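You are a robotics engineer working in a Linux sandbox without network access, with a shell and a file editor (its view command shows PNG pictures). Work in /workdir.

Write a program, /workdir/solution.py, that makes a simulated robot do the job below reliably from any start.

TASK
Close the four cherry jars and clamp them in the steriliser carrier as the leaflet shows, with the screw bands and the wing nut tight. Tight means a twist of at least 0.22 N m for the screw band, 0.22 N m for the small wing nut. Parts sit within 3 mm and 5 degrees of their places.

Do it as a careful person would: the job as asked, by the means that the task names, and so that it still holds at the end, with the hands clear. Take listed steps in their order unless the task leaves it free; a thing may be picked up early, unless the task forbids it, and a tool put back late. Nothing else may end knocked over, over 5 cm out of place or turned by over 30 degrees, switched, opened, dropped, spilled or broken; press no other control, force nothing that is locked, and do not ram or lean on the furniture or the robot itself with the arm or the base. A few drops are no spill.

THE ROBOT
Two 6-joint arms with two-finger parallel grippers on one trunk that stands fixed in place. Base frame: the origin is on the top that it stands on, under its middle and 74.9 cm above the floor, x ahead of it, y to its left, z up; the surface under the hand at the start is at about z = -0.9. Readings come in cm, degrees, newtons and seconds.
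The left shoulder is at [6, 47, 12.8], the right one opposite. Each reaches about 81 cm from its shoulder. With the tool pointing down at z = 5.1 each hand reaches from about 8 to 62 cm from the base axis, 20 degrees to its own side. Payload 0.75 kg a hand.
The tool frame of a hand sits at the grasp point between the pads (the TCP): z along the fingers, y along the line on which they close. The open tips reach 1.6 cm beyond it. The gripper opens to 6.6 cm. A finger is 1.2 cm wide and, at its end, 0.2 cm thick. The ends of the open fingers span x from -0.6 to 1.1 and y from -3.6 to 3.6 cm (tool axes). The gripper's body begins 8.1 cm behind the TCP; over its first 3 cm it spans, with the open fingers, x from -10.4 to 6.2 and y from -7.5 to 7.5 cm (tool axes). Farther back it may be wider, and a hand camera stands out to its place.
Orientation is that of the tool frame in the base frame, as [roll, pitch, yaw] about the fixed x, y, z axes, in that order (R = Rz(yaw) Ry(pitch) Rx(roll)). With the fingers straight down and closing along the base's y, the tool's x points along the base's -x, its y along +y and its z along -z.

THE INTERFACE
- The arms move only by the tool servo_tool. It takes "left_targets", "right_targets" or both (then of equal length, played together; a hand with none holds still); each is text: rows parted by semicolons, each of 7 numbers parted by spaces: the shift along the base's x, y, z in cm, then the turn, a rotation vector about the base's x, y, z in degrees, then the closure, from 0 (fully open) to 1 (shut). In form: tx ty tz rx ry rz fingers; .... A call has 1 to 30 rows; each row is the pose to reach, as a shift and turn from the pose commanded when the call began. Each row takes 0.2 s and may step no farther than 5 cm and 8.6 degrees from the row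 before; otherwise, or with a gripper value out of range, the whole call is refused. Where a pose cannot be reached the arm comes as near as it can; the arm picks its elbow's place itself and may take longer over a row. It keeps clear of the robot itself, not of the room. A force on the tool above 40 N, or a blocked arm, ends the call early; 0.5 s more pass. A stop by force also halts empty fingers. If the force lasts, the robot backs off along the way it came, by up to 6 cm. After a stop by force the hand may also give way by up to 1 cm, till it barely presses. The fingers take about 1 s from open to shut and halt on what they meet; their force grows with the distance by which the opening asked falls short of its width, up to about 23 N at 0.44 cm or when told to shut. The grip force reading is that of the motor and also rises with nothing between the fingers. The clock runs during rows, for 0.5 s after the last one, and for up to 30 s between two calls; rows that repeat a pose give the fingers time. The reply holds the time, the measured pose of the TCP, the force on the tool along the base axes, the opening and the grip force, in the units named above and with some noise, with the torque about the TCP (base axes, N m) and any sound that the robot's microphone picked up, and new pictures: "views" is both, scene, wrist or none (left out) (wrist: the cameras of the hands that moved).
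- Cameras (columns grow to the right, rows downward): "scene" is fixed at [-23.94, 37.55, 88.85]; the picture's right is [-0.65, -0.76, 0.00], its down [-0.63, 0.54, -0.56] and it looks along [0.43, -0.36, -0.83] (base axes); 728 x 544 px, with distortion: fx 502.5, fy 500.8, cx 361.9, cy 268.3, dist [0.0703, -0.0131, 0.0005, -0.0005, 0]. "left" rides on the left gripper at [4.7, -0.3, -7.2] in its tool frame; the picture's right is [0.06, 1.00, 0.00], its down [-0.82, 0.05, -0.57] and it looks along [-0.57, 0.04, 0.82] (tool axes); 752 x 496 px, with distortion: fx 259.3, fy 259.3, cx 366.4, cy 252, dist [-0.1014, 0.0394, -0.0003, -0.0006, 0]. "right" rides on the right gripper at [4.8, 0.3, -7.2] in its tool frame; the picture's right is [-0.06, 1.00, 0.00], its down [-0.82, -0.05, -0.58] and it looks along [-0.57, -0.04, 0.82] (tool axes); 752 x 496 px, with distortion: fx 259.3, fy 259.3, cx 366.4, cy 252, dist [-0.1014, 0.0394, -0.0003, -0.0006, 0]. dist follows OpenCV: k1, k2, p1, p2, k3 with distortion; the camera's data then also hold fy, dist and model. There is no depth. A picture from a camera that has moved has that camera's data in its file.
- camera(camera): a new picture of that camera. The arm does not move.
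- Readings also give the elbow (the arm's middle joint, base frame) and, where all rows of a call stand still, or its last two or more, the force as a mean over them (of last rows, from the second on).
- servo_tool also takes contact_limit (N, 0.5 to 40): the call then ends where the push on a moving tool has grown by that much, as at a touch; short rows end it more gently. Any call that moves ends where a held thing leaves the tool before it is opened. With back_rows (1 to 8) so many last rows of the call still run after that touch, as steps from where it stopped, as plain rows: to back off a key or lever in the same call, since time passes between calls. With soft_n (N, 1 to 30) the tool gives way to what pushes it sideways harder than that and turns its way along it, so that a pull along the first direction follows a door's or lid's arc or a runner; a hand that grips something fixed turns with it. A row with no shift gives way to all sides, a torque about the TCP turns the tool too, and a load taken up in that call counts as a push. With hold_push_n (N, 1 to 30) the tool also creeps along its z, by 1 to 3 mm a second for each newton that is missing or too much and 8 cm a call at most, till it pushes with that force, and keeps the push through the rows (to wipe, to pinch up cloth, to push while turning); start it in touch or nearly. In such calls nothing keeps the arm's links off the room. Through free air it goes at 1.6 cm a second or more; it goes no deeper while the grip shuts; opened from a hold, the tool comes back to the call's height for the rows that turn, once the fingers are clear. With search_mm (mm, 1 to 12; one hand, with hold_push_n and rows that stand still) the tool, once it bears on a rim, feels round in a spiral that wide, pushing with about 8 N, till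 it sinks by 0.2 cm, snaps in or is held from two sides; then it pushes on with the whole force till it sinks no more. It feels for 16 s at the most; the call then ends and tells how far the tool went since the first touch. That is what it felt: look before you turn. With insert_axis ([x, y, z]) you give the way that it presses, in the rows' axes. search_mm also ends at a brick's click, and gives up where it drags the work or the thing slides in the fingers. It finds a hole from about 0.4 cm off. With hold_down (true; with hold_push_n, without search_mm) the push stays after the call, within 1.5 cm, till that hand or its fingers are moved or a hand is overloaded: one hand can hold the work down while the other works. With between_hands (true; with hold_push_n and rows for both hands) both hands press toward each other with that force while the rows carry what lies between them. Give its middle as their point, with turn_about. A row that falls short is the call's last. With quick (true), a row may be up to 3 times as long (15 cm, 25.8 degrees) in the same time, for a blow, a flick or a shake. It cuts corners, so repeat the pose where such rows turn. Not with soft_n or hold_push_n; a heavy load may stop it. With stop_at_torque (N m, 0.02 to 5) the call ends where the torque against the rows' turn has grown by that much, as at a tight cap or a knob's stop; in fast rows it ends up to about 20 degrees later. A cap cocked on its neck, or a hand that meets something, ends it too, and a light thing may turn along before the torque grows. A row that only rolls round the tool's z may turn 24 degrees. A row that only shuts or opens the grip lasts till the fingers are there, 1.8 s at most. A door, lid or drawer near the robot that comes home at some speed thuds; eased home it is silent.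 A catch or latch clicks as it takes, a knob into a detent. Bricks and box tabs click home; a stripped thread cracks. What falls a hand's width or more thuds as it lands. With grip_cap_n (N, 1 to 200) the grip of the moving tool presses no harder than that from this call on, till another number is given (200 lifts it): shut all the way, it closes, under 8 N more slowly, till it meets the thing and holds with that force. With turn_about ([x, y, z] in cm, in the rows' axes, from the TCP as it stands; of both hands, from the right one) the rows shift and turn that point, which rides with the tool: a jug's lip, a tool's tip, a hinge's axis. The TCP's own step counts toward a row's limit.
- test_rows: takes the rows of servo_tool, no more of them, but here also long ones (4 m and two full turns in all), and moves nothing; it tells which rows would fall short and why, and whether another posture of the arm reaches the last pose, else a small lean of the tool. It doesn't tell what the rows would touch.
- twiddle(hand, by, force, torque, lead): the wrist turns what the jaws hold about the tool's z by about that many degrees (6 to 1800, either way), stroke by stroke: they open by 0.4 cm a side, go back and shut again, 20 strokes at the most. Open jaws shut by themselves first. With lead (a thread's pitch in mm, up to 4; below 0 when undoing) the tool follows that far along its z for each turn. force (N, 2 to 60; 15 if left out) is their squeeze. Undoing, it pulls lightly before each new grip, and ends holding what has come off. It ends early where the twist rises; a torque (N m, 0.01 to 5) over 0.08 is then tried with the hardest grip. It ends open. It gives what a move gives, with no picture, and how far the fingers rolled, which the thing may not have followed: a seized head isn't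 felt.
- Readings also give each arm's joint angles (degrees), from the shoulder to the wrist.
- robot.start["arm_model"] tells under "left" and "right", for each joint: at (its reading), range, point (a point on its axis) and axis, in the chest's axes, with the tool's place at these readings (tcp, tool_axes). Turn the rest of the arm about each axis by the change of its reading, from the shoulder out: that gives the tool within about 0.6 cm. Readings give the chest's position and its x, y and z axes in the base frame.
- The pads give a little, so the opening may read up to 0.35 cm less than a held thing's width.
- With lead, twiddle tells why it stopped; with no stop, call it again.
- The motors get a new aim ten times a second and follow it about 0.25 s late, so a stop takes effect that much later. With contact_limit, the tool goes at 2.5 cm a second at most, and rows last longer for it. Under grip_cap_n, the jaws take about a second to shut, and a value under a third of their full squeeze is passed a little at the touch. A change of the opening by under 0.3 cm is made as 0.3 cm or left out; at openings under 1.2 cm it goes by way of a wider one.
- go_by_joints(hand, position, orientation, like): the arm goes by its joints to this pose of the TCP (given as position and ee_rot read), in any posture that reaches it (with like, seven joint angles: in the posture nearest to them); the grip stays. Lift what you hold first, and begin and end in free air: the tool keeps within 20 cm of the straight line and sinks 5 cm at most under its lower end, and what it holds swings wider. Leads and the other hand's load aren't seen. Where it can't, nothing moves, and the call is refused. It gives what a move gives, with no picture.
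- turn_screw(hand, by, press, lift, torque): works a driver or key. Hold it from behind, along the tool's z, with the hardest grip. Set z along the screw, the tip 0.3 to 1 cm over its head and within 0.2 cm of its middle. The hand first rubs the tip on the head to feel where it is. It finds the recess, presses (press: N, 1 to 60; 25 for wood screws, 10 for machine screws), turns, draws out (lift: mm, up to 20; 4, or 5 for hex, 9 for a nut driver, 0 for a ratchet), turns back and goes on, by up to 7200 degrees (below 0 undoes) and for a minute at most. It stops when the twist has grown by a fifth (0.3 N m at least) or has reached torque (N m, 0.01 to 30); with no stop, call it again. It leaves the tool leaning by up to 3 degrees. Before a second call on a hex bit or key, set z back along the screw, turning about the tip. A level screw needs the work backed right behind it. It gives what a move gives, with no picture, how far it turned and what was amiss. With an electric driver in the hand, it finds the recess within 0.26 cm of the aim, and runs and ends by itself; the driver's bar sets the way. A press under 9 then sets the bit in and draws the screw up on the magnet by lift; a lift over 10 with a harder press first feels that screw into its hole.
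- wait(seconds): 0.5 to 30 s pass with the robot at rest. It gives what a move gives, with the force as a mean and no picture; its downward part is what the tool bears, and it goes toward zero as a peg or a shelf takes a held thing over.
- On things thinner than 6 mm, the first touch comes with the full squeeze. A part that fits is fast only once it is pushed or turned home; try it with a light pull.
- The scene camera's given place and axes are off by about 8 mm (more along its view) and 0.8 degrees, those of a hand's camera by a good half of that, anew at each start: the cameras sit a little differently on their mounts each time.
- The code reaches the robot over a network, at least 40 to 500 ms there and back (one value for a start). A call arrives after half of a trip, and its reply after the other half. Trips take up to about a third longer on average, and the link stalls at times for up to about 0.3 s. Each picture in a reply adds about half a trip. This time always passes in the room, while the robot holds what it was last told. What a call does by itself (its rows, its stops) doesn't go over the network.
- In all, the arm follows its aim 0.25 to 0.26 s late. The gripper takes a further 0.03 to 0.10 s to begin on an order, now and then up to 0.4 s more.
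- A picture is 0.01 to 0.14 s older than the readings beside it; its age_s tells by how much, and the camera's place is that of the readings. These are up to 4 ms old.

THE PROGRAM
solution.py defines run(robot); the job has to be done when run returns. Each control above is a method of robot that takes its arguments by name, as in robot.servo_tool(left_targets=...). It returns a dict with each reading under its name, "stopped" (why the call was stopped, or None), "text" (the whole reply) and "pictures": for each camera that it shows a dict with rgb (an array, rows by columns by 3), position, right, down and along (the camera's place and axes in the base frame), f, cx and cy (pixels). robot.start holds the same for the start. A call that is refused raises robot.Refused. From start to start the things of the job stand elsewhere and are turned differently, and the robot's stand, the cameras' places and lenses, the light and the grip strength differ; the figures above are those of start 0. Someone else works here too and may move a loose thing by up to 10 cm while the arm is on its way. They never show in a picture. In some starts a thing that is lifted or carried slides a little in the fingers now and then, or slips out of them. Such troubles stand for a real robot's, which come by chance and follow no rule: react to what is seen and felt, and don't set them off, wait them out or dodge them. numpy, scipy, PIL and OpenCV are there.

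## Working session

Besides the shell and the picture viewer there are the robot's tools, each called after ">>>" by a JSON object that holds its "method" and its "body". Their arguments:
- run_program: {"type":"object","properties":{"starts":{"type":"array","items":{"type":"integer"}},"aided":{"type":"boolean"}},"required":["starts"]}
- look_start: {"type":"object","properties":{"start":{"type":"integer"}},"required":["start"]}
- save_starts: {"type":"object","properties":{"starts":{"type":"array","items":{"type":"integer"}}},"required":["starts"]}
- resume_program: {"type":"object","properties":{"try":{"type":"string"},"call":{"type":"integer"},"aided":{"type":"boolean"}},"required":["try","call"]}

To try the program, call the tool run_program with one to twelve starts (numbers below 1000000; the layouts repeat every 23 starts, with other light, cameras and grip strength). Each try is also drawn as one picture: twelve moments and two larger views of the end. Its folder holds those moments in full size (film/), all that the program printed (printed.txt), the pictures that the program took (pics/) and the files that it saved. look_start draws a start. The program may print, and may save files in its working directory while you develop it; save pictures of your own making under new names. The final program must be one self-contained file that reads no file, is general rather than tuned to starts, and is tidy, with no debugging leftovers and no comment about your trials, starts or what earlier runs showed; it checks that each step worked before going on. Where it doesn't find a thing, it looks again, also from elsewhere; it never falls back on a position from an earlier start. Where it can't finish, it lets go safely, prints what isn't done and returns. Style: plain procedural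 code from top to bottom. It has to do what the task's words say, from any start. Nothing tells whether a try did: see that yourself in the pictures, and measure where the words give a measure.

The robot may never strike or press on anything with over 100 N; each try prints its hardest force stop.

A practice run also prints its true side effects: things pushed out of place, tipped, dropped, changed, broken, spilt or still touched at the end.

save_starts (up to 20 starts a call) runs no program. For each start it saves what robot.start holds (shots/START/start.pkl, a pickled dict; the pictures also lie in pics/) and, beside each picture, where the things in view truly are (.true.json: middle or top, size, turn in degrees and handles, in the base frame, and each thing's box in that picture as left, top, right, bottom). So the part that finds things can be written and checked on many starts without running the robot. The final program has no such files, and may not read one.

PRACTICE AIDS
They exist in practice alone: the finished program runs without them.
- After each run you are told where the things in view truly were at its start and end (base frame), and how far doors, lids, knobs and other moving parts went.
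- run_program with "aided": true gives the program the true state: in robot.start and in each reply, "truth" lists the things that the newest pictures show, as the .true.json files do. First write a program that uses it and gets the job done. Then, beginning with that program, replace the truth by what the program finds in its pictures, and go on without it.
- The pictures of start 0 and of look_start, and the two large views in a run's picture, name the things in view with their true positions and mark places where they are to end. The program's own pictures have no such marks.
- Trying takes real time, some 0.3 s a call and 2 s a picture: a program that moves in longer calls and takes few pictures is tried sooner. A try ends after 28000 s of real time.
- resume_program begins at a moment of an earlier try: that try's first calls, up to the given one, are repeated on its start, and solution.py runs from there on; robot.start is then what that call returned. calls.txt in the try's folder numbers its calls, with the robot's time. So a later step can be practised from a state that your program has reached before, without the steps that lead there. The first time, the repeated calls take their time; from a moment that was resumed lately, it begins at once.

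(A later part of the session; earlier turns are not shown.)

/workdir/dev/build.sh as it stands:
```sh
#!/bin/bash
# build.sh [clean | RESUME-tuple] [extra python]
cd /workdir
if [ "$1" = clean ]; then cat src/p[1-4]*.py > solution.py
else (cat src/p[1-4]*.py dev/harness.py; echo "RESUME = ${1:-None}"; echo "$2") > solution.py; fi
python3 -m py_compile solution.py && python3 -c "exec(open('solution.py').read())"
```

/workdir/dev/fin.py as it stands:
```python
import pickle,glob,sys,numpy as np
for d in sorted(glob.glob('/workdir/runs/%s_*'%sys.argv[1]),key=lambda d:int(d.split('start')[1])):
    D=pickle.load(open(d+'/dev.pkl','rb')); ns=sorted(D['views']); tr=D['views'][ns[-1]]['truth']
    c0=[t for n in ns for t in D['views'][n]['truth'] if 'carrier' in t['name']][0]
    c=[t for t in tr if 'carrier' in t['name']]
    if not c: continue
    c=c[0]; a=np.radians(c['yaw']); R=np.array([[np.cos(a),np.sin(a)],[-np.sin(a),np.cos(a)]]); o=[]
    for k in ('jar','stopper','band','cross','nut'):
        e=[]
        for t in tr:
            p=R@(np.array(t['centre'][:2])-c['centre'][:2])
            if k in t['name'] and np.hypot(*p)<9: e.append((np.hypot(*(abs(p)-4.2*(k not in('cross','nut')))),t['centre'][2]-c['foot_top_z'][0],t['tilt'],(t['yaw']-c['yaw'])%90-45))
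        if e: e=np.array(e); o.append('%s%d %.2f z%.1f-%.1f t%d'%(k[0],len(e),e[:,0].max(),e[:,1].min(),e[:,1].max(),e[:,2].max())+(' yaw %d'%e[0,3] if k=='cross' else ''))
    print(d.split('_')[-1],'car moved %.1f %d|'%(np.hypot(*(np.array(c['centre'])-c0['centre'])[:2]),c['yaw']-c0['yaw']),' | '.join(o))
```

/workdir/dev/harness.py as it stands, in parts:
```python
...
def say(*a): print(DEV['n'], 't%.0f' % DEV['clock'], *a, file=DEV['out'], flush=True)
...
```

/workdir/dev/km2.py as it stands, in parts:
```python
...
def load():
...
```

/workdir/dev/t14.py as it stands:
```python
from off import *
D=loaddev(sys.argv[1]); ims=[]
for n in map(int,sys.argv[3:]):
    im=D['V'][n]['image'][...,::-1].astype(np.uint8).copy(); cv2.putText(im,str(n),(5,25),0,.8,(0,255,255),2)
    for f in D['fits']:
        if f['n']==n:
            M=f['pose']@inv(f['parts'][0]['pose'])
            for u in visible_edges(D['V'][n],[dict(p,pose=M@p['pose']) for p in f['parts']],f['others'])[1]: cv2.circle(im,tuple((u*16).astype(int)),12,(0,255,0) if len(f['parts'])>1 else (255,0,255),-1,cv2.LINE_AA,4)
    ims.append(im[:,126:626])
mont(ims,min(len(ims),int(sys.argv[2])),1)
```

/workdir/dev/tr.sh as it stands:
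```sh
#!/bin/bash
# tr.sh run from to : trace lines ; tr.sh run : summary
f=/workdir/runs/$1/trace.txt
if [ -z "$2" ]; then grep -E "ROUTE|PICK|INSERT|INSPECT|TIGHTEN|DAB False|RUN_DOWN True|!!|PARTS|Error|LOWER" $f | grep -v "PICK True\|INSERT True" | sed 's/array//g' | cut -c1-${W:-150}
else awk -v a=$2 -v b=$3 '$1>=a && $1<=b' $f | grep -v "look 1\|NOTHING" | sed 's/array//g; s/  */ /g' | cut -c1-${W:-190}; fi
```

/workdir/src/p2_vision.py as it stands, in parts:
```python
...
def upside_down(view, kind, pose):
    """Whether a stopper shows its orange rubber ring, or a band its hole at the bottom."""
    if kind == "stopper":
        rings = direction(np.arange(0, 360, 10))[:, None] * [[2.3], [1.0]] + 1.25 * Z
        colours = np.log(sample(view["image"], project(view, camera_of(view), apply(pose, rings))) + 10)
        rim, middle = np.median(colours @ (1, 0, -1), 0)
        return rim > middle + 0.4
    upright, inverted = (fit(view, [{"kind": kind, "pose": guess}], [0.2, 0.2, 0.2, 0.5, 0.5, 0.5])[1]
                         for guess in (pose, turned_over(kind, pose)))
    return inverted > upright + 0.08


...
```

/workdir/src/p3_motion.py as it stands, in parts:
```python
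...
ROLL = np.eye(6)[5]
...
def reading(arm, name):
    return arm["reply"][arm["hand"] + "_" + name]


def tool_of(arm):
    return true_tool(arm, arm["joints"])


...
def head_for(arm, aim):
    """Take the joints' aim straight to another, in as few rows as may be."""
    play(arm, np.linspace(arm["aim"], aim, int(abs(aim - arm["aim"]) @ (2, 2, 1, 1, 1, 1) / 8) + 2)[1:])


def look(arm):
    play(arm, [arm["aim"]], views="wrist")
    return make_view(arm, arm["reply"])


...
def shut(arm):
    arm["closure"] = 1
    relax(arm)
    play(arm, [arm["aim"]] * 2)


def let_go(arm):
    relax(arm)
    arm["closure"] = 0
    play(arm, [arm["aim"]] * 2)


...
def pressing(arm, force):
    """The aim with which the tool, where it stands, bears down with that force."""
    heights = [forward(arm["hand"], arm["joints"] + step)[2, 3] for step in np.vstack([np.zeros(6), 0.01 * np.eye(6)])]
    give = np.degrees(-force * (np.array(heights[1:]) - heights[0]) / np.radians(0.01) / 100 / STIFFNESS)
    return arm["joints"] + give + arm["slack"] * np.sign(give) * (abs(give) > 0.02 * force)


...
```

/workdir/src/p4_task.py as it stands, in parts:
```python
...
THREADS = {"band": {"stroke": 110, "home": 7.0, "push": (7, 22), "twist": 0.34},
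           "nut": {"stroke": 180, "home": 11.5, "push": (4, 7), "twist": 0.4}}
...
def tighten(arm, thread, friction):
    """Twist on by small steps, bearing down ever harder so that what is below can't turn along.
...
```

View /workdir/v/a.png

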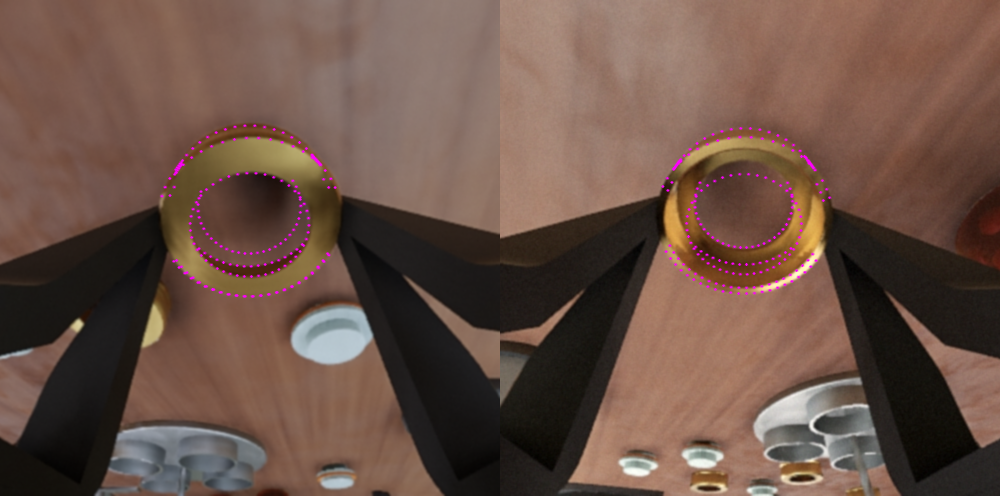

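```bash
cd /workdir && sed -i 's/return inverted > upright + 0.08/return inverted > upright - 0.1/' src/p2_vision.py && cd dev; python3 t14.py 031_start10 2 190 192; cp ../v/a.png /tmp/a1.png; python3 t14.py 031_start8 2 260 287;  cp ../v/a.png /tmp/a2.png; python3 t14.py 031_start3 2 205 242; cp ../v/a.png /tmp/a3.png;  python3 -c "
import cv2,numpy as np
cv2.imwrite('/workdir/v/a.png',cv2.resize(np.vstack([cv2.imread('/tmp/a%d.png'%i) for i in (1,2,3)]),None,fx=.8,fy=.8,interpolation=cv2.INTER_AREA))"; cd ..; W=170 dev/tr.sh 031_start3 238 242;  W=170 dev/tr.sh 031_start26 224 228
```

```text
238 t447 fit pick>recognise jar [25.35 25.04 -1.03] yaw -45 d [ 1.35 1.24 -0.09 -0.02 -0.02 -0.02] share 0.81 TRUE [25.1, 25.2] -0.8 yaw -57.0 tilt 0
238 t447 fit pick>close_in jar [25.35 25.03 -1.07] yaw -45 d [ 0. -0. -0.04 -0.01 -0.02 -0.01] share 0.79 TRUE [25.1, 25.2] -0.8 yaw -57.0 tilt 0
239 t450 . l pick>close_in 5 [25.68 24.89 8.9 ] tl [ 0.1 -0.2] q5 -0.5 F [0.5, -0.4, 2.1] Tz -0.06 w 6.6 0.1 
240 t451 fit pick>close_in jar [25.59 25.11 -1.11] yaw -45 d [ 0.24 0.08 -0.04 0. 0.01 -0. ] share 0.03 TRUE [34.7, 26.1] -0.8 yaw 125.0 tilt 0
241 t452 . l pick>set_down>let_go 1 [25.67 24.9 8.88] tl [ 0.1 -0.2] q5 -0.5 F [0.5, -0.3, 1.5] Tz -0.03 w 6.6 0.0 
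242 t453 . l pick>set_down>let_go 2 [25.68 24.89 8.88] tl [ 0.1 -0.2] q5 -0.5 F [1.4, 0.1, 0.9] Tz -0.03 w 6.6 0.1 
242 t453 PICK False
224 t412 fit relay>pick>recognise jar [34.99 25.99 -0.47] yaw 120 d [ 1.59 1.39 -0.04 0.01 -0. -0. ] share 0.75 TRUE [34.7, 26.1] -0.3 yaw 125.0 tilt 0
224 t412 fit relay>pick>close_in jar [34.99 25.99 -0.49] yaw 120 d [-0. 0. -0.02 0. -0. -0. ] share 0.74 TRUE [34.7, 26.1] -0.3 yaw 125.0 tilt 0
225 t414 . l relay>pick>close_in 5 [35.57 25.05 8.64] tl [-20.1 35.2] q5 20.4 F [0.4, -1.4, 1.7] Tz -0.06 w 6.6 0.1 
226 t415 fit relay>pick>close_in jar [34.96 26.16 -0.47] yaw 120 d [-0.03 0.17 0.01 0. 0. 0. ] share 0.02 TRUE [38.9, 34.1] -0.3 yaw 128.0 tilt 0
227 t416 . l pick>set_down>let_go 1 [35.54 25.06 8.63] tl [-20.2 35.2] q5 20.4 F [-1.8, 1.8, 1.6] Tz -0.08 w 6.6 0.0 
228 t417 . l pick>set_down>let_go 2 [35.54 25.06 8.63] tl [-20.2 35.2] q5 20.4 F [-1.2, 2.8, 1.1] Tz -0.07 w 6.6 0.0 
228 t417 PICK False
228 t417 LAY False [14. 14. -0.42]Traceback (most recent call last):
  File "/workdir/dev/t14.py", line 4, in <module>
    im=D['V'][n]['image'][...,::-1].astype(np.uint8).copy(); cv2.putText(im,str(n),(5,25),0,.8,(0,255,255),2)
       ~~~~~~^^^
  File "/workdir/dev/off.py", line 45, in __missing__
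    v=D['views'][n]; return dict(v,arm=A[v['hand']],image=cv2.GaussianBlur(cv2.imdecode(v['png'],1).astype(np.float32),(0,0),0.6))
      ~~~~~~~~~~^^^
KeyError: 242
```

View /workdir/v/a.png

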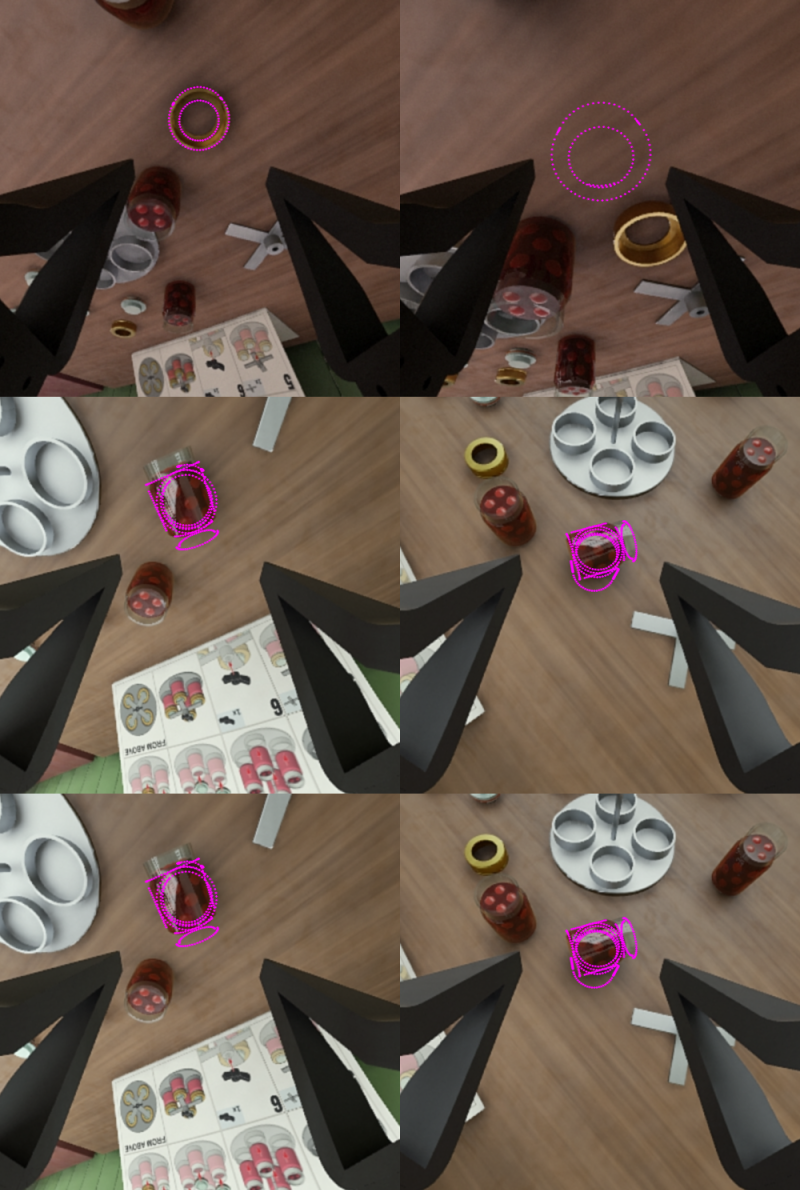

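```bash
cd /workdir && dev/build.sh None && cp -r src src_032
```

```text
(no output)
```

>>> {"method": "run_program", "body": {"starts": [23,26,31,24,32,35,36,37,39,40,41,43], "aided": true}}

```text
start 23: the program ran to its end; ended at 1935 s after 1100 calls; force stops 0; side effects: none; picture: runs/032_start23/film.png
truly, at the start (base frame, cm): small cherry jar middle [27.0, 24.0, 3.4], turned -29.0 degrees; glass stopper middle [9.7, 12.1, 0.8], turned 5.0 degrees; small cherry jar middle [41.2, 42.2, 3.4], turned 117.0 degrees; glass stopper middle [51.5, -11.2, 0.8], turned 162.0 degrees; small cherry jar middle [47.1, 30.8, 3.4], turned 66.0 degrees; glass stopper middle [36.0, -15.7, 0.8], turned -10.0 degrees; small cherry jar middle [6.6, 27.0, 3.4], turned -125.0 degrees; glass stopper middle [28.6, -17.4, 0.8], turned -96.0 degrees; hold-down cross middle [48.3, 14.6, 0.9], turned -48.0 degrees; screw band middle [24.1, -40.5, 0.6], turned -132.0 degrees; screw band middle [5.9, -17.0, 0.6], turned -101.0 degrees; screw band middle [49.7, -2.3, 0.6], turned 10.0 degrees; screw band middle [40.2, -28.8, 0.6], turned -85.0 degrees; small wing nut middle [20.8, 32.8, 0.7], turned 16.0 degrees; steriliser carrier middle [27.3, 3.9, 6.1], turned -87.0 degrees; leaflet middle [72.1, 3.6, 13.1], turned -85.0 degrees
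truly, at the end (base frame, cm): small cherry jar middle [23.3, -0.6, 4.2], turned -101.0 degrees; glass stopper middle [31.1, 8.4, 8.2], turned -73.0 degrees; small cherry jar middle [31.2, 8.5, 4.2], turned 56.0 degrees; glass stopper middle [22.8, 8.0, 8.2], turned -160.0 degrees; small cherry jar middle [31.7, -0.1, 4.2], turned -171.0 degrees; glass stopper middle [31.7, -0.1, 8.2], turned -2.0 degrees; small cherry jar middle [22.7, 7.9, 4.2], turned -133.0 degrees; glass stopper middle [23.3, -0.5, 8.2], turned -121.0 degrees; hold-down cross middle [27.2, 4.0, 10.2], turned -131.0 degrees; screw band middle [23.3, -0.6, 7.7], turned 63.0 degrees; screw band middle [31.7, -0.1, 7.7], turned -52.0 degrees; screw band middle [31.2, 8.5, 7.7], turned 110.0 degrees; screw band middle [22.7, 7.9, 7.7], turned 142.0 degrees; small wing nut middle [27.2, 3.9, 12.2], turned 7.0 degrees
Done: the jars are closed and clamped.

start 26: the program ran to its end; ended at 1634 s after 1133 calls; force stops 0; side effects: none; picture: runs/032_start26/film.png
truly, at the start (base frame, cm): small cherry jar middle [25.1, 25.2, 3.3], turned -57.0 degrees; glass stopper middle [36.3, -32.9, 0.7], turned -170.0 degrees; small cherry jar middle [34.7, 26.1, 3.3], turned 125.0 degrees; glass stopper middle [10.8, -17.0, 0.7], turned -46.0 degrees; small cherry jar middle [46.8, -4.2, 3.3], turned 49.0 degrees; glass stopper middle [49.7, -13.7, 0.7], turned -113.0 degrees; small cherry jar middle [47.1, 30.7, 3.3], turned -61.0 degrees; glass stopper middle [30.9, -23.7, 0.7], turned -172.0 degrees; hold-down cross middle [52.8, 15.1, 0.8], turned 78.0 degrees; screw band middle [22.0, -23.1, 0.5], turned -170.0 degrees; screw band middle [13.2, -27.1, 0.5], turned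 -92.0 degrees; screw band middle [32.7, -13.5, 0.5], turned 70.0 degrees; screw band middle [50.3, -23.5, 0.5], turned -92.0 degrees; small wing nut middle [8.1, 30.4, 0.6], turned -126.0 degrees; steriliser carrier middle [30.1, 2.4, 6.0], turned -95.0 degrees
truly, at the end (base frame, cm): small cherry jar middle [26.2, 7.1, 4.1], turned -107.0 degrees; glass stopper middle [33.8, -2.2, 8.1], turned -148.0 degrees; small cherry jar middle [25.5, -1.5, 4.1], turned 13.0 degrees; glass stopper middle [25.5, -1.5, 8.1], turned -114.0 degrees; small cherry jar middle [33.8, -2.3, 4.1], turned 103.0 degrees; glass stopper middle [34.7, 6.2, 8.1], turned -142.0 degrees; small cherry jar middle [34.8, 6.2, 4.1], turned -117.0 degrees; glass stopper middle [26.3, 7.1, 8.1], turned -149.0 degrees; hold-down cross middle [30.1, 2.5, 10.1], turned 39.0 degrees; screw band middle [25.5, -1.5, 7.6], turned -33.0 degrees; screw band middle [33.9, -2.3, 7.6], turned 93.0 degrees; screw band middle [26.2, 7.1, 7.6], turned -103.0 degrees; screw band middle [34.8, 6.2, 7.6], turned 30.0 degrees; small wing nut middle [30.1, 2.4, 12.1], turned -29.0 degrees
Done: the jars are closed and clamped.

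start 31: the program ran to its end; ended at 1451 s after 1022 calls; force stops 0; side effects: none; picture: runs/032_start31/film.png
truly, at the start (base frame, cm): small cherry jar middle [23.8, 46.0, 2.8], turned 85.0 degrees; glass stopper middle [9.0, -13.1, 0.1], turned 17.0 degrees; small cherry jar middle [24.6, 31.1, 2.8], turned 144.0 degrees; glass stopper middle [25.8, -24.0, 0.1], turned -58.0 degrees; small cherry jar middle [46.9, 0.6, 2.8], turned 56.0 degrees; glass stopper middle [35.8, -21.2, 0.1], turned 53.0 degrees; small cherry jar middle [17.9, 16.1, 2.8], turned -126.0 degrees; glass stopper middle [6.9, -22.2, 0.1], turned 71.0 degrees; hold-down cross middle [40.0, 26.4, 0.3], turned -56.0 degrees; screw band middle [33.6, -38.5, 0.0], turned -34.0 degrees; screw band middle [17.9, -33.3, 0.0], turned 53.0 degrees; screw band middle [23.7, -15.4, 0.0], turned 169.0 degrees; screw band middle [43.2, -10.9, 0.0], turned -153.0 degrees; small wing nut middle [4.6, 27.6, 0.1], turned -50.0 degrees; steriliser carrier middle [27.0, -0.7, 5.4], turned -93.0 degrees; leaflet middle [70.6, -6.1, 12.4], turned -100.0 degrees
truly, at the end (base frame, cm): small cherry jar middle [31.4, 3.4, 3.6], turned 54.0 degrees; glass stopper middle [31.5, 3.4, 7.5], turned -7.0 degrees; small cherry jar middle [22.6, -4.7, 3.6], turned 61.0 degrees; glass stopper middle [30.9, -5.0, 7.5], turned -47.0 degrees; small cherry jar middle [30.9, -5.0, 3.6], turned 98.0 degrees; glass stopper middle [22.7, -4.7, 7.5], turned 44.0 degrees; small cherry jar middle [23.0, 3.6, 3.6], turned -161.0 degrees; glass stopper middle [23.0, 3.6, 7.5], turned 36.0 degrees; hold-down cross middle [27.0, -0.6, 9.6], turned -137.0 degrees; screw band middle [23.0, 3.6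, 7.0], turned 177.0 degrees; screw band middle [22.6, -4.7, 7.0], turned -140.0 degrees; screw band middle [31.4, 3.4, 7.0], turned -63.0 degrees; screw band middle [30.9, -5.0, 7.0], turned -56.0 degrees; small wing nut middle [27.0, -0.6, 11.6], turned -4.0 degrees
Done: the jars are closed and clamped.

start 24: the simulator could not run this start; take another

start 32: the program ran to its end; ended at 1633 s after 1006 calls; force stops 0; side effects: none; picture: runs/032_start32/film.png
truly, at the start (base frame, cm): small cherry jar middle [28.2, 22.2, 3.5], turned -22.0 degrees; glass stopper middle [47.1, -9.8, 0.9], turned 161.0 degrees; small cherry jar middle [38.6, 51.9, 3.5], turned 20.0 degrees; glass stopper middle [52.7, -1.8, 0.9], turned 172.0 degrees; small cherry jar middle [12.3, 25.6, 3.5], turned 71.0 degrees; glass stopper middle [44.6, 3.8, 0.9], turned -168.0 degrees; small cherry jar middle [20.5, 31.2, 3.5], turned 93.0 degrees; glass stopper middle [33.3, -10.6, 0.9], turned -133.0 degrees; hold-down cross middle [43.6, 32.4, 1.0], turned 69.0 degrees; screw band middle [3.2, -16.3, 0.7], turned 141.0 degrees; screw band middle [31.2, -28.7, 0.7], turned -71.0 degrees; screw band middle [55.2, 6.8, 0.7], turned -154.0 degrees; screw band middle [43.0, -26.8, 0.7], turned -30.0 degrees; small wing nut middle [29.1, 48.2, 0.8], turned 4.0 degrees; steriliser carrier middle [30.4, 7.2, 6.2], turned -89.0 degrees; leaflet middle [72.9, 9.0, 13.2], turned -93.0 degrees
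truly, at the end (base frame, cm): small cherry jar middle [34.5, 3.2, 4.3], turned -93.0 degrees; glass stopper middle [34.5, 3.1, 8.2], turned 178.0 degrees; small cherry jar middle [26.0, 11.5, 4.3], turned -73.0 degrees; glass stopper middle [26.0, 11.5, 8.2], turned 138.0 degrees; small cherry jar middle [34.5, 11.6, 4.3], turned 118.0 degrees; glass stopper middle [34.6, 11.5, 8.2], turned 102.0 degrees; small cherry jar middle [26.2, 2.9, 4.3], turned 26.0 degrees; glass stopper middle [26.3, 3.0, 8.2], turned -141.0 degrees; hold-down cross middle [30.3, 7.3, 10.3], turned -44.0 degrees; screw band middle [26.0, 11.5, 7.8], turned -14.0 degrees; screw band middle [26.2, 3.0, 7.8], turned 111.0 degrees; screw band middle [34.5, 11.6, 7.8], turned -82.0 degrees; screw band middle [34.5, 3.2, 7.8], turned 179.0 degrees; small wing nut middle [30.4, 7.3, 12.3], turned 22.0 degrees; steriliser carrier middle [30.4, 7.3, 6.2], turned -89.0 degrees
Done: the jars are closed and clamped.

start 35: the program ran to its end; ended at 1875 s after 1017 calls; force stops 0; side effects: none; picture: runs/032_start35/film.png
truly, at the start (base frame, cm): small cherry jar middle [33.7, 23.6, 3.3], turned -102.0 degrees; glass stopper middle [8.6, -6.1, 0.7], turned -30.0 degrees; small cherry jar middle [23.6, 46.7, 3.3], turned -69.0 degrees; glass stopper middle [29.8, -6.5, 0.7], turned -143.0 degrees; small cherry jar middle [14.2, 18.9, 3.3], turned 55.0 degrees; glass stopper middle [44.1, -16.3, 0.7], turned 155.0 degrees; small cherry jar middle [25.3, 36.6, 3.3], turned -178.0 degrees; glass stopper middle [12.4, -16.9, 0.7], turned -9.0 degrees; hold-down cross middle [54.2, 32.8, 0.8], turned 56.0 degrees; screw band middle [0.5, -21.8, 0.5], turned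 102.0 degrees; screw band middle [46.8, -4.7, 0.5], turned -47.0 degrees; screw band middle [45.1, 12.3, 0.5], turned -36.0 degrees; screw band middle [36.1, -24.9, 0.5], turned 65.0 degrees; small wing nut middle [37.5, 42.0, 0.6], turned 23.0 degrees; steriliser carrier middle [28.6, 8.9, 6.0], turned -96.0 degrees; leaflet middle [65.6, -4.9, 13.0], turned -104.0 degrees
truly, at the end (base frame, cm): small cherry jar middle [33.1, 12.8, 4.1], turned -92.0 degrees; glass stopper middle [33.2, 12.8, 8.0], turned -49.0 degrees; small cherry jar middle [24.7, 13.7, 4.1], turned -157.0 degrees; glass stopper middle [24.7, 13.6, 8.0], turned -173.0 degrees; small cherry jar middle [23.8, 5.3, 4.1], turned 9.0 degrees; glass stopper middle [32.1, 4.4, 8.0], turned 157.0 degrees; small cherry jar middle [32.2, 4.4, 4.1], turned 80.0 degrees; glass stopper middle [23.8, 5.3, 8.0], turned -35.0 degrees; hold-down cross middle [28.5, 9.0, 10.1], turned -51.0 degrees; screw band middle [32.2, 4.4, 7.6], turned -130.0 degrees; screw band middle [24.7, 13.7, 7.6], turned 84.0 degrees; screw band middle [33.1, 12.8, 7.6], turned 43.0 degrees; screw band middle [23.8, 5.3, 7.6], turned -117.0 degrees; small wing nut middle [28.5, 9.0, 12.1], turned 14.0 degrees; steriliser carrier middle [28.5, 9.0, 6.0], turned -96.0 degrees
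Done: the jars are closed and clamped.

start 36: the program ran to its end; ended at 1607 s after 1020 calls; force stops 0; side effects: none; picture: runs/032_start36/film.png
truly, at the start (base frame, cm): small cherry jar middle [49.5, 0.4, 2.8], turned 106.0 degrees; glass stopper middle [43.7, -18.8, 0.1], turned -171.0 degrees; small cherry jar middle [28.7, 48.1, 2.8], turned 86.0 degrees; glass stopper middle [34.4, -13.1, 0.1], turned -64.0 degrees; small cherry jar middle [25.9, 16.7, 2.8], turned 3.0 degrees; glass stopper middle [51.8, -29.9, 0.1], turned 140.0 degrees; small cherry jar middle [4.9, 27.8, 2.8], turned 178.0 degrees; glass stopper middle [32.6, -24.0, 0.1], turned -80.0 degrees; hold-down cross middle [40.7, 25.8, 0.3], turned -94.0 degrees; screw band middle [23.1, -31.6, 0.0], turned -113.0 degrees; screw band middle [41.1, -35.3, 0.0], turned 83.0 degrees; screw band middle [7.5, -17.3, 0.0], turned -166.0 degrees; screw band middle [24.4, -17.1, 0.0], turned 108.0 degrees; small wing nut middle [18.1, 19.4, 0.1], turned -109.0 degrees; steriliser carrier middle [29.0, 2.0, 5.4], turned -84.0 degrees; leaflet middle [68.1, 15.7, 12.4], turned -82.0 degrees
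truly, at the end (base frame, cm): small cherry jar middle [33.7, -1.8, 3.6], turned 151.0 degrees; glass stopper middle [24.2, 5.8, 7.5], turned -132.0 degrees; small cherry jar middle [24.3, 5.9, 3.6], turned -9.0 degrees; glass stopper middle [33.7, -1.7, 7.5], turned -49.0 degrees; small cherry jar middle [32.7, 6.7, 3.6], turned 59.0 degrees; glass stopper middle [32.7, 6.7, 7.5], turned -165.0 degrees; small cherry jar middle [25.3, -2.7, 3.6], turned 148.0 degrees; glass stopper middle [25.3, -2.7, 7.5], turned -95.0 degrees; hold-down cross middle [28.9, 2.1, 9.6], turned -128.0 degrees; screw band middle [24.3, 5.9, 7.0], turned 86.0 degrees; screw band middle [33.7, -1.8, 7.0], turned -145.0 degrees; screw band middle [25.3, -2.7, 7.0], turned -51.0 degrees; screw band middle [32.7, 6.7, 7.0], turned -95.0 degrees; small wing nut middle [29.0, 2.1, 11.6], turned 10.0 degrees
Done: the jars are closed and clamped.

start 37: the program ran to its end; ended at 1748 s after 1046 calls; force stops 0; side effects: none; picture: runs/032_start37/film.png
truly, at the start (base frame, cm): small cherry jar middle [45.4, 16.3, 2.8], turned -165.0 degrees; glass stopper middle [15.1, -7.3, 0.1], turned -27.0 degrees; small cherry jar middle [20.4, 47.6, 2.8], turned -67.0 degrees; glass stopper middle [4.8, -25.2, 0.1], turned 161.0 degrees; small cherry jar middle [34.2, 39.8, 2.8], turned 109.0 degrees; glass stopper middle [51.8, -6.1, 0.1], turned -51.0 degrees; small cherry jar middle [32.3, 30.7, 2.8], turned -85.0 degrees; glass stopper middle [36.6, -19.5, 0.1], turned -4.0 degrees; hold-down cross middle [52.2, 33.6, 0.3], turned 90.0 degrees; screw band middle [28.0, -25.4, 0.0], turned -80.0 degrees; screw band middle [19.2, -17.2, 0.0], turned 115.0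 degrees; screw band middle [47.7, 5.2, 0.0], turned 61.0 degrees; screw band middle [33.1, -5.1, 0.0], turned -97.0 degrees; small wing nut middle [16.3, 23.9, 0.1], turned -65.0 degrees; steriliser carrier middle [29.5, 10.1, 5.5], turned -92.0 degrees; leaflet middle [73.9, 15.7, 12.5], turned -99.0 degrees
truly, at the end (base frame, cm): small cherry jar middle [25.0, 6.2, 3.6], turned 102.0 degrees; glass stopper middle [33.8, 14.3, 7.5], turned -93.0 degrees; small cherry jar middle [33.4, 5.9, 3.6], turned -163.0 degrees; glass stopper middle [25.0, 6.2, 7.5], turned 112.0 degrees; small cherry jar middle [25.3, 14.7, 3.6], turned 32.0 degrees; glass stopper middle [25.4, 14.7, 7.5], turned -114.0 degrees; small cherry jar middle [33.9, 14.4, 3.6], turned -106.0 degrees; glass stopper middle [33.4, 5.8, 7.5], turned 4.0 degrees; hold-down cross middle [29.4, 10.3, 9.6], turned 44.0 degrees; screw band middle [33.4, 5.9, 7.0], turned 103.0 degrees; screw band middle [25.0, 6.2, 7.0], turned -103.0 degrees; screw band middle [25.3, 14.7, 7.0], turned -175.0 degrees; screw band middle [33.9, 14.3, 7.0], turned 85.0 degrees; small wing nut middle [29.5, 10.2, 11.6], turned 15.0 degrees; steriliser carrier middle [29.5, 10.2, 5.5], turned -92.0 degrees
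Done: the jars are closed and clamped.

start 39: the program ran to its end; ended at 1773 s after 1225 calls; force stops 0; side effects: none; picture: runs/032_start39/film.png
truly, at the start (base frame, cm): small cherry jar middle [23.6, 15.2, 3.1], turned -86.0 degrees; glass stopper middle [21.5, -39.9, 0.5], turned -1.0 degrees; small cherry jar middle [6.7, 8.9, 3.1], turned 39.0 degrees; glass stopper middle [32.1, -20.2, 0.5], turned 130.0 degrees; small cherry jar middle [53.1, 21.0, 3.1], turned -16.0 degrees; glass stopper middle [23.6, -21.4, 0.5], turned 168.0 degrees; small cherry jar middle [22.7, 24.7, 3.1], turned -150.0 degrees; glass stopper middle [31.3, -31.0, 0.5], turned 38.0 degrees; hold-down cross middle [36.4, 19.7, 0.6], turned 85.0 degrees; screw band middle [12.0, -28.3, 0.3], turned -153.0 degrees; screw band middle [11.4, -12.5, 0.3], turned -81.0 degrees; screw band middle [45.6, -10.1, 0.3], turned -114.0 degrees; screw band middle [51.1, -22.8, 0.3], turned -104.0 degrees; small wing nut middle [14.0, 20.3, 0.4], turned 72.0 degrees; steriliser carrier middle [28.4, -3.2, 5.8], turned -94.0 degrees; leaflet middle [72.2, 4.6, 12.8], turned -89.0 degrees
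truly, at the end (base frame, cm): small cherry jar middle [32.8, 0.6, 3.9], turned -58.0 degrees; glass stopper middle [23.9, -7.2, 7.9], turned -9.0 degrees; small cherry jar middle [32.2, -7.8, 3.9], turned -47.0 degrees; glass stopper middle [24.4, 1.2, 7.9], turned 97.0 degrees; small cherry jar middle [24.4, 1.2, 3.9], turned -122.0 degrees; glass stopper middle [32.3, -7.8, 7.9], turned 157.0 degrees; small cherry jar middle [23.9, -7.2, 3.9], turned -98.0 degrees; glass stopper middle [32.8, 0.6, 7.9], turned 35.0 degrees; hold-down cross middle [28.3, -3.2, 9.9], turned 40.0 degrees; screw band middle [24.4, 1.2, 7.4], turned -39.0 degrees; screw band middle [32.2, -7.8, 7.4], turned 102.0 degrees; screw band middle [32.8, 0.6, 7.4], turned 42.0 degrees; screw band middle [23.9, -7.2, 7.4], turned 64.0 degrees; small wing nut middle [28.3, -3.2, 11.9], turned -148.0 degrees
Done: the jars are closed and clamped.

start 40: the program ran to its end; ended at 1741 s after 1117 calls; force stops 0; side effects: none; picture: runs/032_start40/film.png
truly, at the start (base frame, cm): small cherry jar middle [52.7, 24.1, 3.1], turned 151.0 degrees; glass stopper middle [14.4, -6.8, 0.5], turned 75.0 degrees; small cherry jar middle [22.4, 23.7, 3.1], turned -9.0 degrees; glass stopper middle [17.9, -14.7, 0.5], turned -80.0 degrees; small cherry jar middle [36.1, 24.5, 3.1], turned -166.0 degrees; glass stopper middle [37.3, -31.5, 0.5], turned -55.0 degrees; small cherry jar middle [7.5, 21.5, 3.1], turned -152.0 degrees; glass stopper middle [7.9, -24.9, 0.5], turned -178.0 degrees; hold-down cross middle [50.0, 4.4, 0.6], turned 172.0 degrees; screw band middle [21.0, -31.7, 0.3], turned 171.0 degrees; screw band middle [47.3, -35.1, 0.3], turned 127.0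 degrees; screw band middle [51.3, -13.7, 0.3], turned 164.0 degrees; screw band middle [32.8, -15.6, 0.3], turned -9.0 degrees; small wing nut middle [15.6, 32.1, 0.4], turned -85.0 degrees; steriliser carrier middle [28.8, 0.7, 5.8], turned -87.0 degrees; leaflet middle [70.9, 4.6, 12.8], turned -88.0 degrees
truly, at the end (base frame, cm): small cherry jar middle [24.3, 4.6, 3.9], turned 49.0 degrees; glass stopper middle [32.7, 5.1, 7.9], turned 82.0 degrees; small cherry jar middle [24.8, -3.9, 3.9], turned -68.0 degrees; glass stopper middle [33.2, -3.3, 7.9], turned -148.0 degrees; small cherry jar middle [33.2, -3.3, 3.9], turned -37.0 degrees; glass stopper middle [24.8, -3.8, 7.9], turned -55.0 degrees; small cherry jar middle [32.7, 5.1, 3.9], turned -96.0 degrees; glass stopper middle [24.4, 4.6, 7.9], turned 123.0 degrees; hold-down cross middle [28.8, 0.7, 9.9], turned 139.0 degrees; screw band middle [24.8, -3.9, 7.4], turned -29.0 degrees; screw band middle [33.2, -3.3, 7.4], turned -123.0 degrees; screw band middle [32.7, 5.1, 7.4], turned -49.0 degrees; screw band middle [24.3, 4.6, 7.4], turned 155.0 degrees; small wing nut middle [28.8, 0.6, 11.9], turned -41.0 degrees
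Done: the jars are closed and clamped.

start 41: the program ran to its end; ended at 1486 s after 998 calls; force stops 0; side effects: none; picture: runs/032_start41/film.png
truly, at the start (base frame, cm): small cherry jar middle [32.3, 21.2, 3.2], turned -171.0 degrees; glass stopper middle [10.9, -2.4, 0.5], turned -101.0 degrees; small cherry jar middle [9.4, 12.7, 3.2], turned 117.0 degrees; glass stopper middle [36.4, -17.3, 0.5], turned 119.0 degrees; small cherry jar middle [36.8, 50.5, 3.2], turned 142.0 degrees; glass stopper middle [54.4, 15.6, 0.5], turned -144.0 degrees; small cherry jar middle [18.2, 34.7, 3.2], turned 23.0 degrees; glass stopper middle [54.7, -20.9, 0.5], turned -176.0 degrees; hold-down cross middle [49.5, 37.1, 0.7], turned -91.0 degrees; screw band middle [26.8, -23.2, 0.4], turned 90.0 degrees; screw band middle [28.7, -37.5, 0.4], turned -74.0 degrees; screw band middle [13.8, -17.2, 0.4], turned -7.0 degrees; screw band middle [47.0, -13.0, 0.4], turned -2.0 degrees; small wing nut middle [23.5, 49.8, 0.5], turned 71.0 degrees; steriliser carrier middle [31.6, 4.5, 5.9], turned -91.0 degrees; leaflet middle [73.5, 6.6, 12.9], turned -91.0 degrees
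truly, at the end (base frame, cm): small cherry jar middle [36.0, 8.7, 4.0], turned -154.0 degrees; glass stopper middle [35.9, 8.7, 7.9], turned -84.0 degrees; small cherry jar middle [27.5, 9.0, 4.0], turned 87.0 degrees; glass stopper middle [35.7, 0.2, 7.9], turned 135.0 degrees; small cherry jar middle [27.2, 0.4, 4.0], turned 12.0 degrees; glass stopper middle [27.6, 9.0, 7.9], turned 140.0 degrees; small cherry jar middle [35.7, 0.2, 4.0], turned -51.0 degrees; glass stopper middle [27.2, 0.4, 7.9], turned -170.0 degrees; hold-down cross middle [31.6, 4.6, 10.0], turned -137.0 degrees; screw band middle [35.7, 0.2, 7.4], turned 176.0 degrees; screw band middle [27.3, 0.4, 7.4], turned 123.0 degrees; screw band middle [36.0, 8.7, 7.4], turned 111.0 degrees; screw band middle [27.5, 9.0, 7.4], turned -175.0 degrees; small wing nut middle [31.6, 4.6, 12.0], turned 76.0 degrees
Done: the jars are closed and clamped.

start 43: the program ran to its end; ended at 1745 s after 1136 calls; force stops 0; side effects: none; picture: runs/032_start43/film.png
truly, at the start (base frame, cm): small cherry jar middle [10.8, 25.6, 2.9], turned -149.0 degrees; glass stopper middle [13.0, -8.2, 0.3], turned -49.0 degrees; small cherry jar middle [37.9, 46.0, 2.9], turned 18.0 degrees; glass stopper middle [49.6, -22.8, 0.3], turned 158.0 degrees; small cherry jar middle [38.1, 29.5, 2.9], turned -122.0 degrees; glass stopper middle [46.1, -7.7, 0.3], turned 58.0 degrees; small cherry jar middle [17.3, 35.4, 2.9], turned 42.0 degrees; glass stopper middle [37.0, -14.3, 0.3], turned 118.0 degrees; hold-down cross middle [59.4, 26.4, 0.4], turned 80.0 degrees; screw band middle [36.5, -36.9, 0.1], turned -104.0 degrees; screw band middle [38.2, -25.7, 0.1], turned -114.0 degrees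; screw band middle [51.2, 8.1, 0.1], turned 86.0 degrees; screw band middle [24.4, -28.2, 0.1], turned 22.0 degrees; small wing nut middle [12.6, 2.3, 0.2], turned 2.0 degrees; steriliser carrier middle [31.2, 5.8, 5.6], turned -93.0 degrees; leaflet middle [73.6, -6.4, 12.6], turned -101.0 degrees
truly, at the end (base frame, cm): small cherry jar middle [27.2, 10.4, 3.7], turned -170.0 degrees; glass stopper middle [35.6, 9.9, 7.7], turned -114.0 degrees; small cherry jar middle [26.8, 1.8, 3.7], turned -119.0 degrees; glass stopper middle [26.9, 1.8, 7.7], turned 143.0 degrees; small cherry jar middle [35.6, 9.9, 3.7], turned -141.0 degrees; glass stopper middle [35.1, 1.5, 7.7], turned 72.0 degrees; small cherry jar middle [35.1, 1.5, 3.7], turned -165.0 degrees; glass stopper middle [27.2, 10.4, 7.7], turned 143.0 degrees; hold-down cross middle [31.3, 5.8, 9.7], turned 42.0 degrees; screw band middle [35.1, 1.5, 7.2], turned 157.0 degrees; screw band middle [27.2, 10.4, 7.2], turned 13.0 degrees; screw band middle [35.6, 9.9, 7.2], turned 168.0 degrees; screw band middle [26.8, 1.8, 7.2], turned 156.0 degrees; small wing nut middle [31.2, 5.9, 11.7], turned -31.0 degrees
Done: the jars are closed and clamped.
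```

```bash
cd /workdir; python3 dev/sm.py 032; python3 dev/fin.py 032; grep -l -E 'leant on|blocked' runs/032_*/trace.txt
```

```text
032_start23 33 32 |Jl0|Jl0|Jl0|Jl0 nopick@125 survey|Jl0 d|Sr0|Sr0|Sl0|Sr8|Br0 37|Br0 d 41|Br8 35|Br16 33 27|Cl0 low1.68|Nl0 41
032_start26 27 27 |Jl0|Jl0|Jl0|Jr8|Sr0|Sr0|Sr8 nopick@198 survey|Sr8|Sr24|Br0 d d d 27 37|Br0 35|Br8 36|Br16 09 26 34|Cl0|Nl0 41
032_start31 33 33 |Jl0|Jl0 d|Jl0|Jr16|Sr0|Sr0|Sr0|Sr8 nopick@242 survey|Sr8|Br0 36|Br0 36|Br0 34|Br8 35|Cl0|Nl0 43
032_start32 33 33 |Jl0|Jl0 d|Jl0|Jl0 d d|Sr0|Sr8|Sl8|Sr24|Br0 36|Br8 39|Bl24 37|Bl24 36|Cl0|Nl0 41
032_start35 33 33 |Jl0|Jl0|Jl0|Jl0|Sr0|Sl8|Sr8|Sl16|Bl0 34 25|Br0 36|Br16 d 36|Bl32 36|Cl0|Nl0 42
032_start36 33 33 |Jl0 d|Jl0|Jl0|Jr24|Sr0|Sr0|Sr0|Sr16|Br0 37|Br0 33 35|Br0 36|Br16 d 35|Cl0|Nl0 41
032_start37 33 32 |Jl0|Jl0|Jl0|Jl16|Sl0|Sr8|Sr16|Sl40|Br8 39|Bl8 36|Bl0 35|Br16 37|Cl0|Nl0 41
032_start39 24 24 |Jl0|Jl0|Jl8|Jr8|Sr0|Sr0|Sr0|Sr0|Br0 35|Br0 28 25 27 36|Br0 36|Br0 34|Cl8 low1.67 settle@876 d|Nl0 d d d 30 40
032_start40 26 26 |Jl0|Jl0|Jl0 d d d|Jl0|Sr0|Sr0|Sl0|Sr0|Br0 34|Br0 22 34|Br0 31 33|Br16 d d 20 37|Cl16 low1.60|Nl0 41
032_start41 33 33 |Jl0|Jl0|Jl0|Jl0|Sr0|Sl8|Sr8|Sl16|Br0 34|Br0 37|Br16 34|Bl24 35|Cl0 low1.62|Nl0 41
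032_start43 26 25 |Jl0|Jl0|Jl0|Jl8|Sr0|Sl0|Sr8|Sr16|Br0 30 35|Bl8 25 34|Br8 nopick@558 survey|Br8 34|Br24 36|Cl0 d low1.50|Nl0 42
start23 car moved 0.1 0| j4 0.19 z4.4-4.4 t0 | s4 0.15 z8.4-8.4 t0 | b4 0.19 z7.9-7.9 t0 | c1 0.10 z10.4-10.4 t0 yaw 1 | n1 0.10 z12.4-12.4 t0
start26 car moved 0.0 0| j4 0.19 z4.4-4.4 t0 | s4 0.15 z8.4-8.4 t0 | b4 0.19 z7.9-7.9 t0 | c1 0.10 z10.4-10.4 t0 yaw -1 | n1 0.00 z12.4-12.4 t0
start31 car moved 0.1 0| j4 0.22 z4.4-4.4 t0 | s4 0.22 z8.3-8.3 t0 | b4 0.22 z7.8-7.8 t0 | c1 0.00 z10.4-10.4 t0 yaw 1 | n1 0.00 z12.4-12.4 t0
start32 car moved 0.1 0| j4 0.17 z4.4-4.4 t0 | s4 0.19 z8.3-8.3 t0 | b4 0.17 z7.9-7.9 t0 | c1 0.10 z10.4-10.4 t0 yaw 0 | n1 0.00 z12.4-12.4 t0
start35 car moved 0.1 0| j4 0.10 z4.4-4.4 t0 | s4 0.14 z8.3-8.3 t0 | b4 0.10 z7.9-7.9 t0 | c1 0.10 z10.4-10.4 t0 yaw 0 | n1 0.00 z12.4-12.4 t0
start36 car moved 0.1 0| j4 0.19 z4.4-4.4 t0 | s4 0.19 z8.3-8.3 t0 | b4 0.19 z7.8-7.8 t0 | c1 0.00 z10.4-10.4 t0 yaw 1 | n1 0.00 z12.4-12.4 t0
start37 car moved 0.1 0| j4 0.22 z4.4-4.4 t0 | s4 0.16 z8.3-8.3 t0 | b4 0.22 z7.8-7.8 t0 | c1 0.14 z10.4-10.4 t0 yaw 1 | n1 0.00 z12.4-12.4 t0
start39 car moved 0.0 0| j4 0.13 z4.4-4.4 t0 | s4 0.13 z8.4-8.4 t0 | b4 0.13 z7.9-7.9 t0 | c1 0.10 z10.4-10.4 t0 yaw -1 | n1 0.00 z12.4-12.4 t0
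start40 car moved 0.1 0| j4 0.11 z4.4-4.4 t0 | s4 0.11 z8.4-8.4 t0 | b4 0.11 z7.9-7.9 t0 | c1 0.10 z10.4-10.4 t0 yaw 1 | n1 0.00 z12.4-12.4 t0
start41 car moved 0.1 -1| j4 0.16 z4.4-4.4 t0 | s4 0.16 z8.3-8.3 t0 | b4 0.16 z7.8-7.8 t0 | c1 0.10 z10.4-10.4 t0 yaw 0 | n1 0.00 z12.4-12.4 t0
start43 car moved 0.1 0| j4 0.13 z4.4-4.4 t0 | s4 0.17 z8.4-8.4 t0 | b4 0.13 z7.9-7.9 t0 | c1 0.14 z10.4-10.4 t0 yaw 0 | n1 0.00 z12.4-12.4 t0
```

```bash
cd /workdir && cat > dev/t51.py <<'E'
import pickle,glob,numpy as np
np.set_printoptions(precision=2,suppress=True,linewidth=200)
for d in sorted(glob.glob('/workdir/runs/032_*')):
    try: L=pickle.load(open(d+'/dev.pkl','rb'))['log']
    except Exception as e: continue
    run=[l[5][5] for p,l in zip(L,L[1:]) if 'run_down>turn_by' in l[2] and l[3][5]-p[3][5]>60]
    free=[-l[5][5] for p,l in zip(L,L[1:]) if l[2].endswith('screw_home') and p[1]==l[1] and l[3][5]-p[3][5]<-60]
    lag=[l[4][5]-l[3][5] for p,l in zip(L,L[1:]) if 'run_down>turn_by' in l[2] and l[3][5]-p[3][5]>60]
    lagf=[l[4][5]-l[3][5] for p,l in zip(L,L[1:]) if l[2].endswith('screw_home') and p[1]==l[1] and l[3][5]-p[3][5]<-60]
    print(d[-8:],'run-down %.3f free %.3f'%(np.median(run),np.median(free)),len(run),'lag %.2f %.2f'%(np.median(lag),np.median(lagf)))
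L=pickle.load(open('/workdir/runs/032_start39/dev.pkl','rb'))['log']
seq=[]
for l in L:
    if 'tighten' in l[2]: seq.append((l[4][5],l[3][5],l[5][5],l[5][2]))
    elif seq:
        s=np.array(seq); print('q  ',s[:,1]-s[0,1]); print('lag',(s[:,0]-s[:,1])*np.radians(10.4)); print('tq ',s[:,2]); seq=[]
E
python3 dev/t51.py
```

```text
_start23 run-down 0.100 free 0.070 17 lag 0.39 0.21
_start26 run-down 0.115 free 0.070 14 lag 0.68 -0.35
_start31 run-down 0.085 free 0.060 18 lag 0.63 0.17
_start32 run-down 0.120 free 0.080 16 lag 0.27 0.17
_start35 run-down 0.110 free 0.080 14 lag -0.22 -0.09
_start36 run-down 0.110 free 0.060 15 lag -0.04 -0.06
_start37 run-down 0.100 free 0.060 13 lag -0.00 0.26
_start39 run-down 0.120 free 0.070 16 lag -0.10 -0.38
_start40 run-down 0.110 free 0.070 17 lag 0.60 -0.41
_start41 run-down 0.110 free 0.060 17 lag -0.07 0.08
_start43 run-down 0.105 free 0.055 16 lag 0.25 -0.38
q   [ 0.    1.81  3.98  6.51  9.31 12.03 13.8  16.57 19.27 21.63 23.94]
lag [0.17 0.3  0.35 0.34 0.28 0.24 0.36 0.31 0.26 0.28 0.31]
tq  [0.09 0.33 0.33 0.31 0.38 0.36 0.4  0.35 0.34 0.43 0.49]
q   [ 0.    1.59  4.01  6.39  8.89 11.29 13.67 16.23 18.63 21.54]
lag [-0.1   0.06  0.07  0.09  0.08  0.1   0.11  0.1   0.11  0.03]
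tq  [-0.05  0.32  0.3   0.33  0.33  0.31  0.38  0.35  0.3   0.19]
q   [ 0.    1.22  3.79  6.39  8.79 11.76]
lag [-0.08  0.14  0.12  0.1   0.11  0.02]
tq  [0.04 0.3  0.34 0.32 0.23 0.08]
q   [ 0.    1.29  3.97  6.53  9.06 11.51 13.88 16.35 19.05]
lag [-0.09  0.13  0.09  0.07  0.06  0.06  0.08  0.08  0.04]
tq  [0.04 0.24 0.34 0.31 0.28 0.3  0.35 0.35 0.32]
q   [ 0.    1.84  4.1   6.39  9.3  11.76 14.41 16.5  18.78 21.46 23.65 26.68 29.07 31.07 33.9  36.2  38.78]
lag [-0.08  0.03  0.07  0.1   0.02  0.02 -0.01  0.06  0.1   0.06  0.11  0.01  0.03  0.11  0.05  0.08  0.07]
tq  [0.02 0.25 0.22 0.27 0.31 0.3  0.26 0.24 0.33 0.39 0.4  0.37 0.39 0.39 0.41 0.43 0.44]
q   [ 0.    1.4   3.91  6.28  8.78 11.26 13.96 16.25 18.74 21.09]
lag [0.02 0.22 0.21 0.23 0.23 0.23 0.19 0.22 0.22 0.25]
tq  [0.03 0.26 0.37 0.37 0.41 0.36 0.38 0.4  0.45 0.47]
q   [ 0.    1.58  4.04  6.88  9.23 11.38 13.98 16.29 18.87 21.53 24.13 26.21 28.91]
lag [-0.04  0.13  0.15  0.09  0.13  0.2   0.19  0.23  0.22  0.2   0.19  0.27  0.24]
tq  [-0.01  0.34  0.36  0.36  0.33  0.41  0.41  0.42  0.41  0.4   0.39  0.45  0.44]
q   [ 0.    1.97  4.58  6.63  9.2  11.77 14.41 16.6  18.87 21.47 24.07 26.38 28.87 31.42 34.01 36.51 39.25 41.63 44.02 46.33]
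lag [-0.05  0.05  0.02  0.1   0.08  0.06  0.03  0.08  0.11  0.09  0.07  0.1   0.09  0.08  0.06  0.05  0.    0.02  0.03  0.06]
tq  [0.   0.19 0.18 0.21 0.21 0.2  0.26 0.25 0.27 0.3  0.32 0.3  0.36 0.38 0.35 0.29 0.28 0.3  0.38 0.43]
q   [ 0.    1.44  3.97  6.23  9.23 11.24 13.94 16.36 19.11 21.13]
lag [-0.1   0.1   0.1   0.15  0.07  0.16  0.13  0.15  0.11  0.2 ]
tq  [-0.06  0.29  0.38  0.32  0.37  0.38  0.43  0.45  0.44  0.5 ]
```

```bash
cd /workdir && cat > dev/x_undo.py <<'E'
real_screw = screw_home
def yaws(arm, kind):
    v = look(arm); p = tool_of(arm)[:2, 3]
    return [(t['name'][-5:], t['yaw']) for t in v['truth'] if norm(np.array(t['centre'][:2]) - p) < 2 or 'carrier' in t['name']]
def screw_home(cell, kind, seat):
    real_screw(cell, kind, seat)
    arm = min(cell["arms"], key=lambda a: norm(tool_of(a)[:2, 3] - cell["carrier"][:2, 3]))
    shut(arm); say("UNDO before", yaws(arm, kind))
    push = (12, 22, 22, 4, 7)[len(cell["placed"]) - 8 - (kind == "nut")]
    aim = pressing(arm, push); q0 = arm["joints"][5]; out = []
    for step in range(14):
        head_for(arm, aim - (0.7 * step if step < 8 else 5.6 + 3 * (step - 8)) * ROLL); out.append((arm["joints"][5] - q0, reading(arm, "wrist_torque")[2]))
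    say("UNDO push", push, "q", np.array(out)[:, 0].round(1), "tq", np.array(out)[:, 1]); say("UNDO after", yaws(arm, kind))
    say("UNDO retight", tighten(arm, THREADS[kind], 0.07), yaws(arm, kind))
    let_go(arm)
E
dev/build.sh None "$(cat dev/x_undo.py)"
```

```text
(no output)
```

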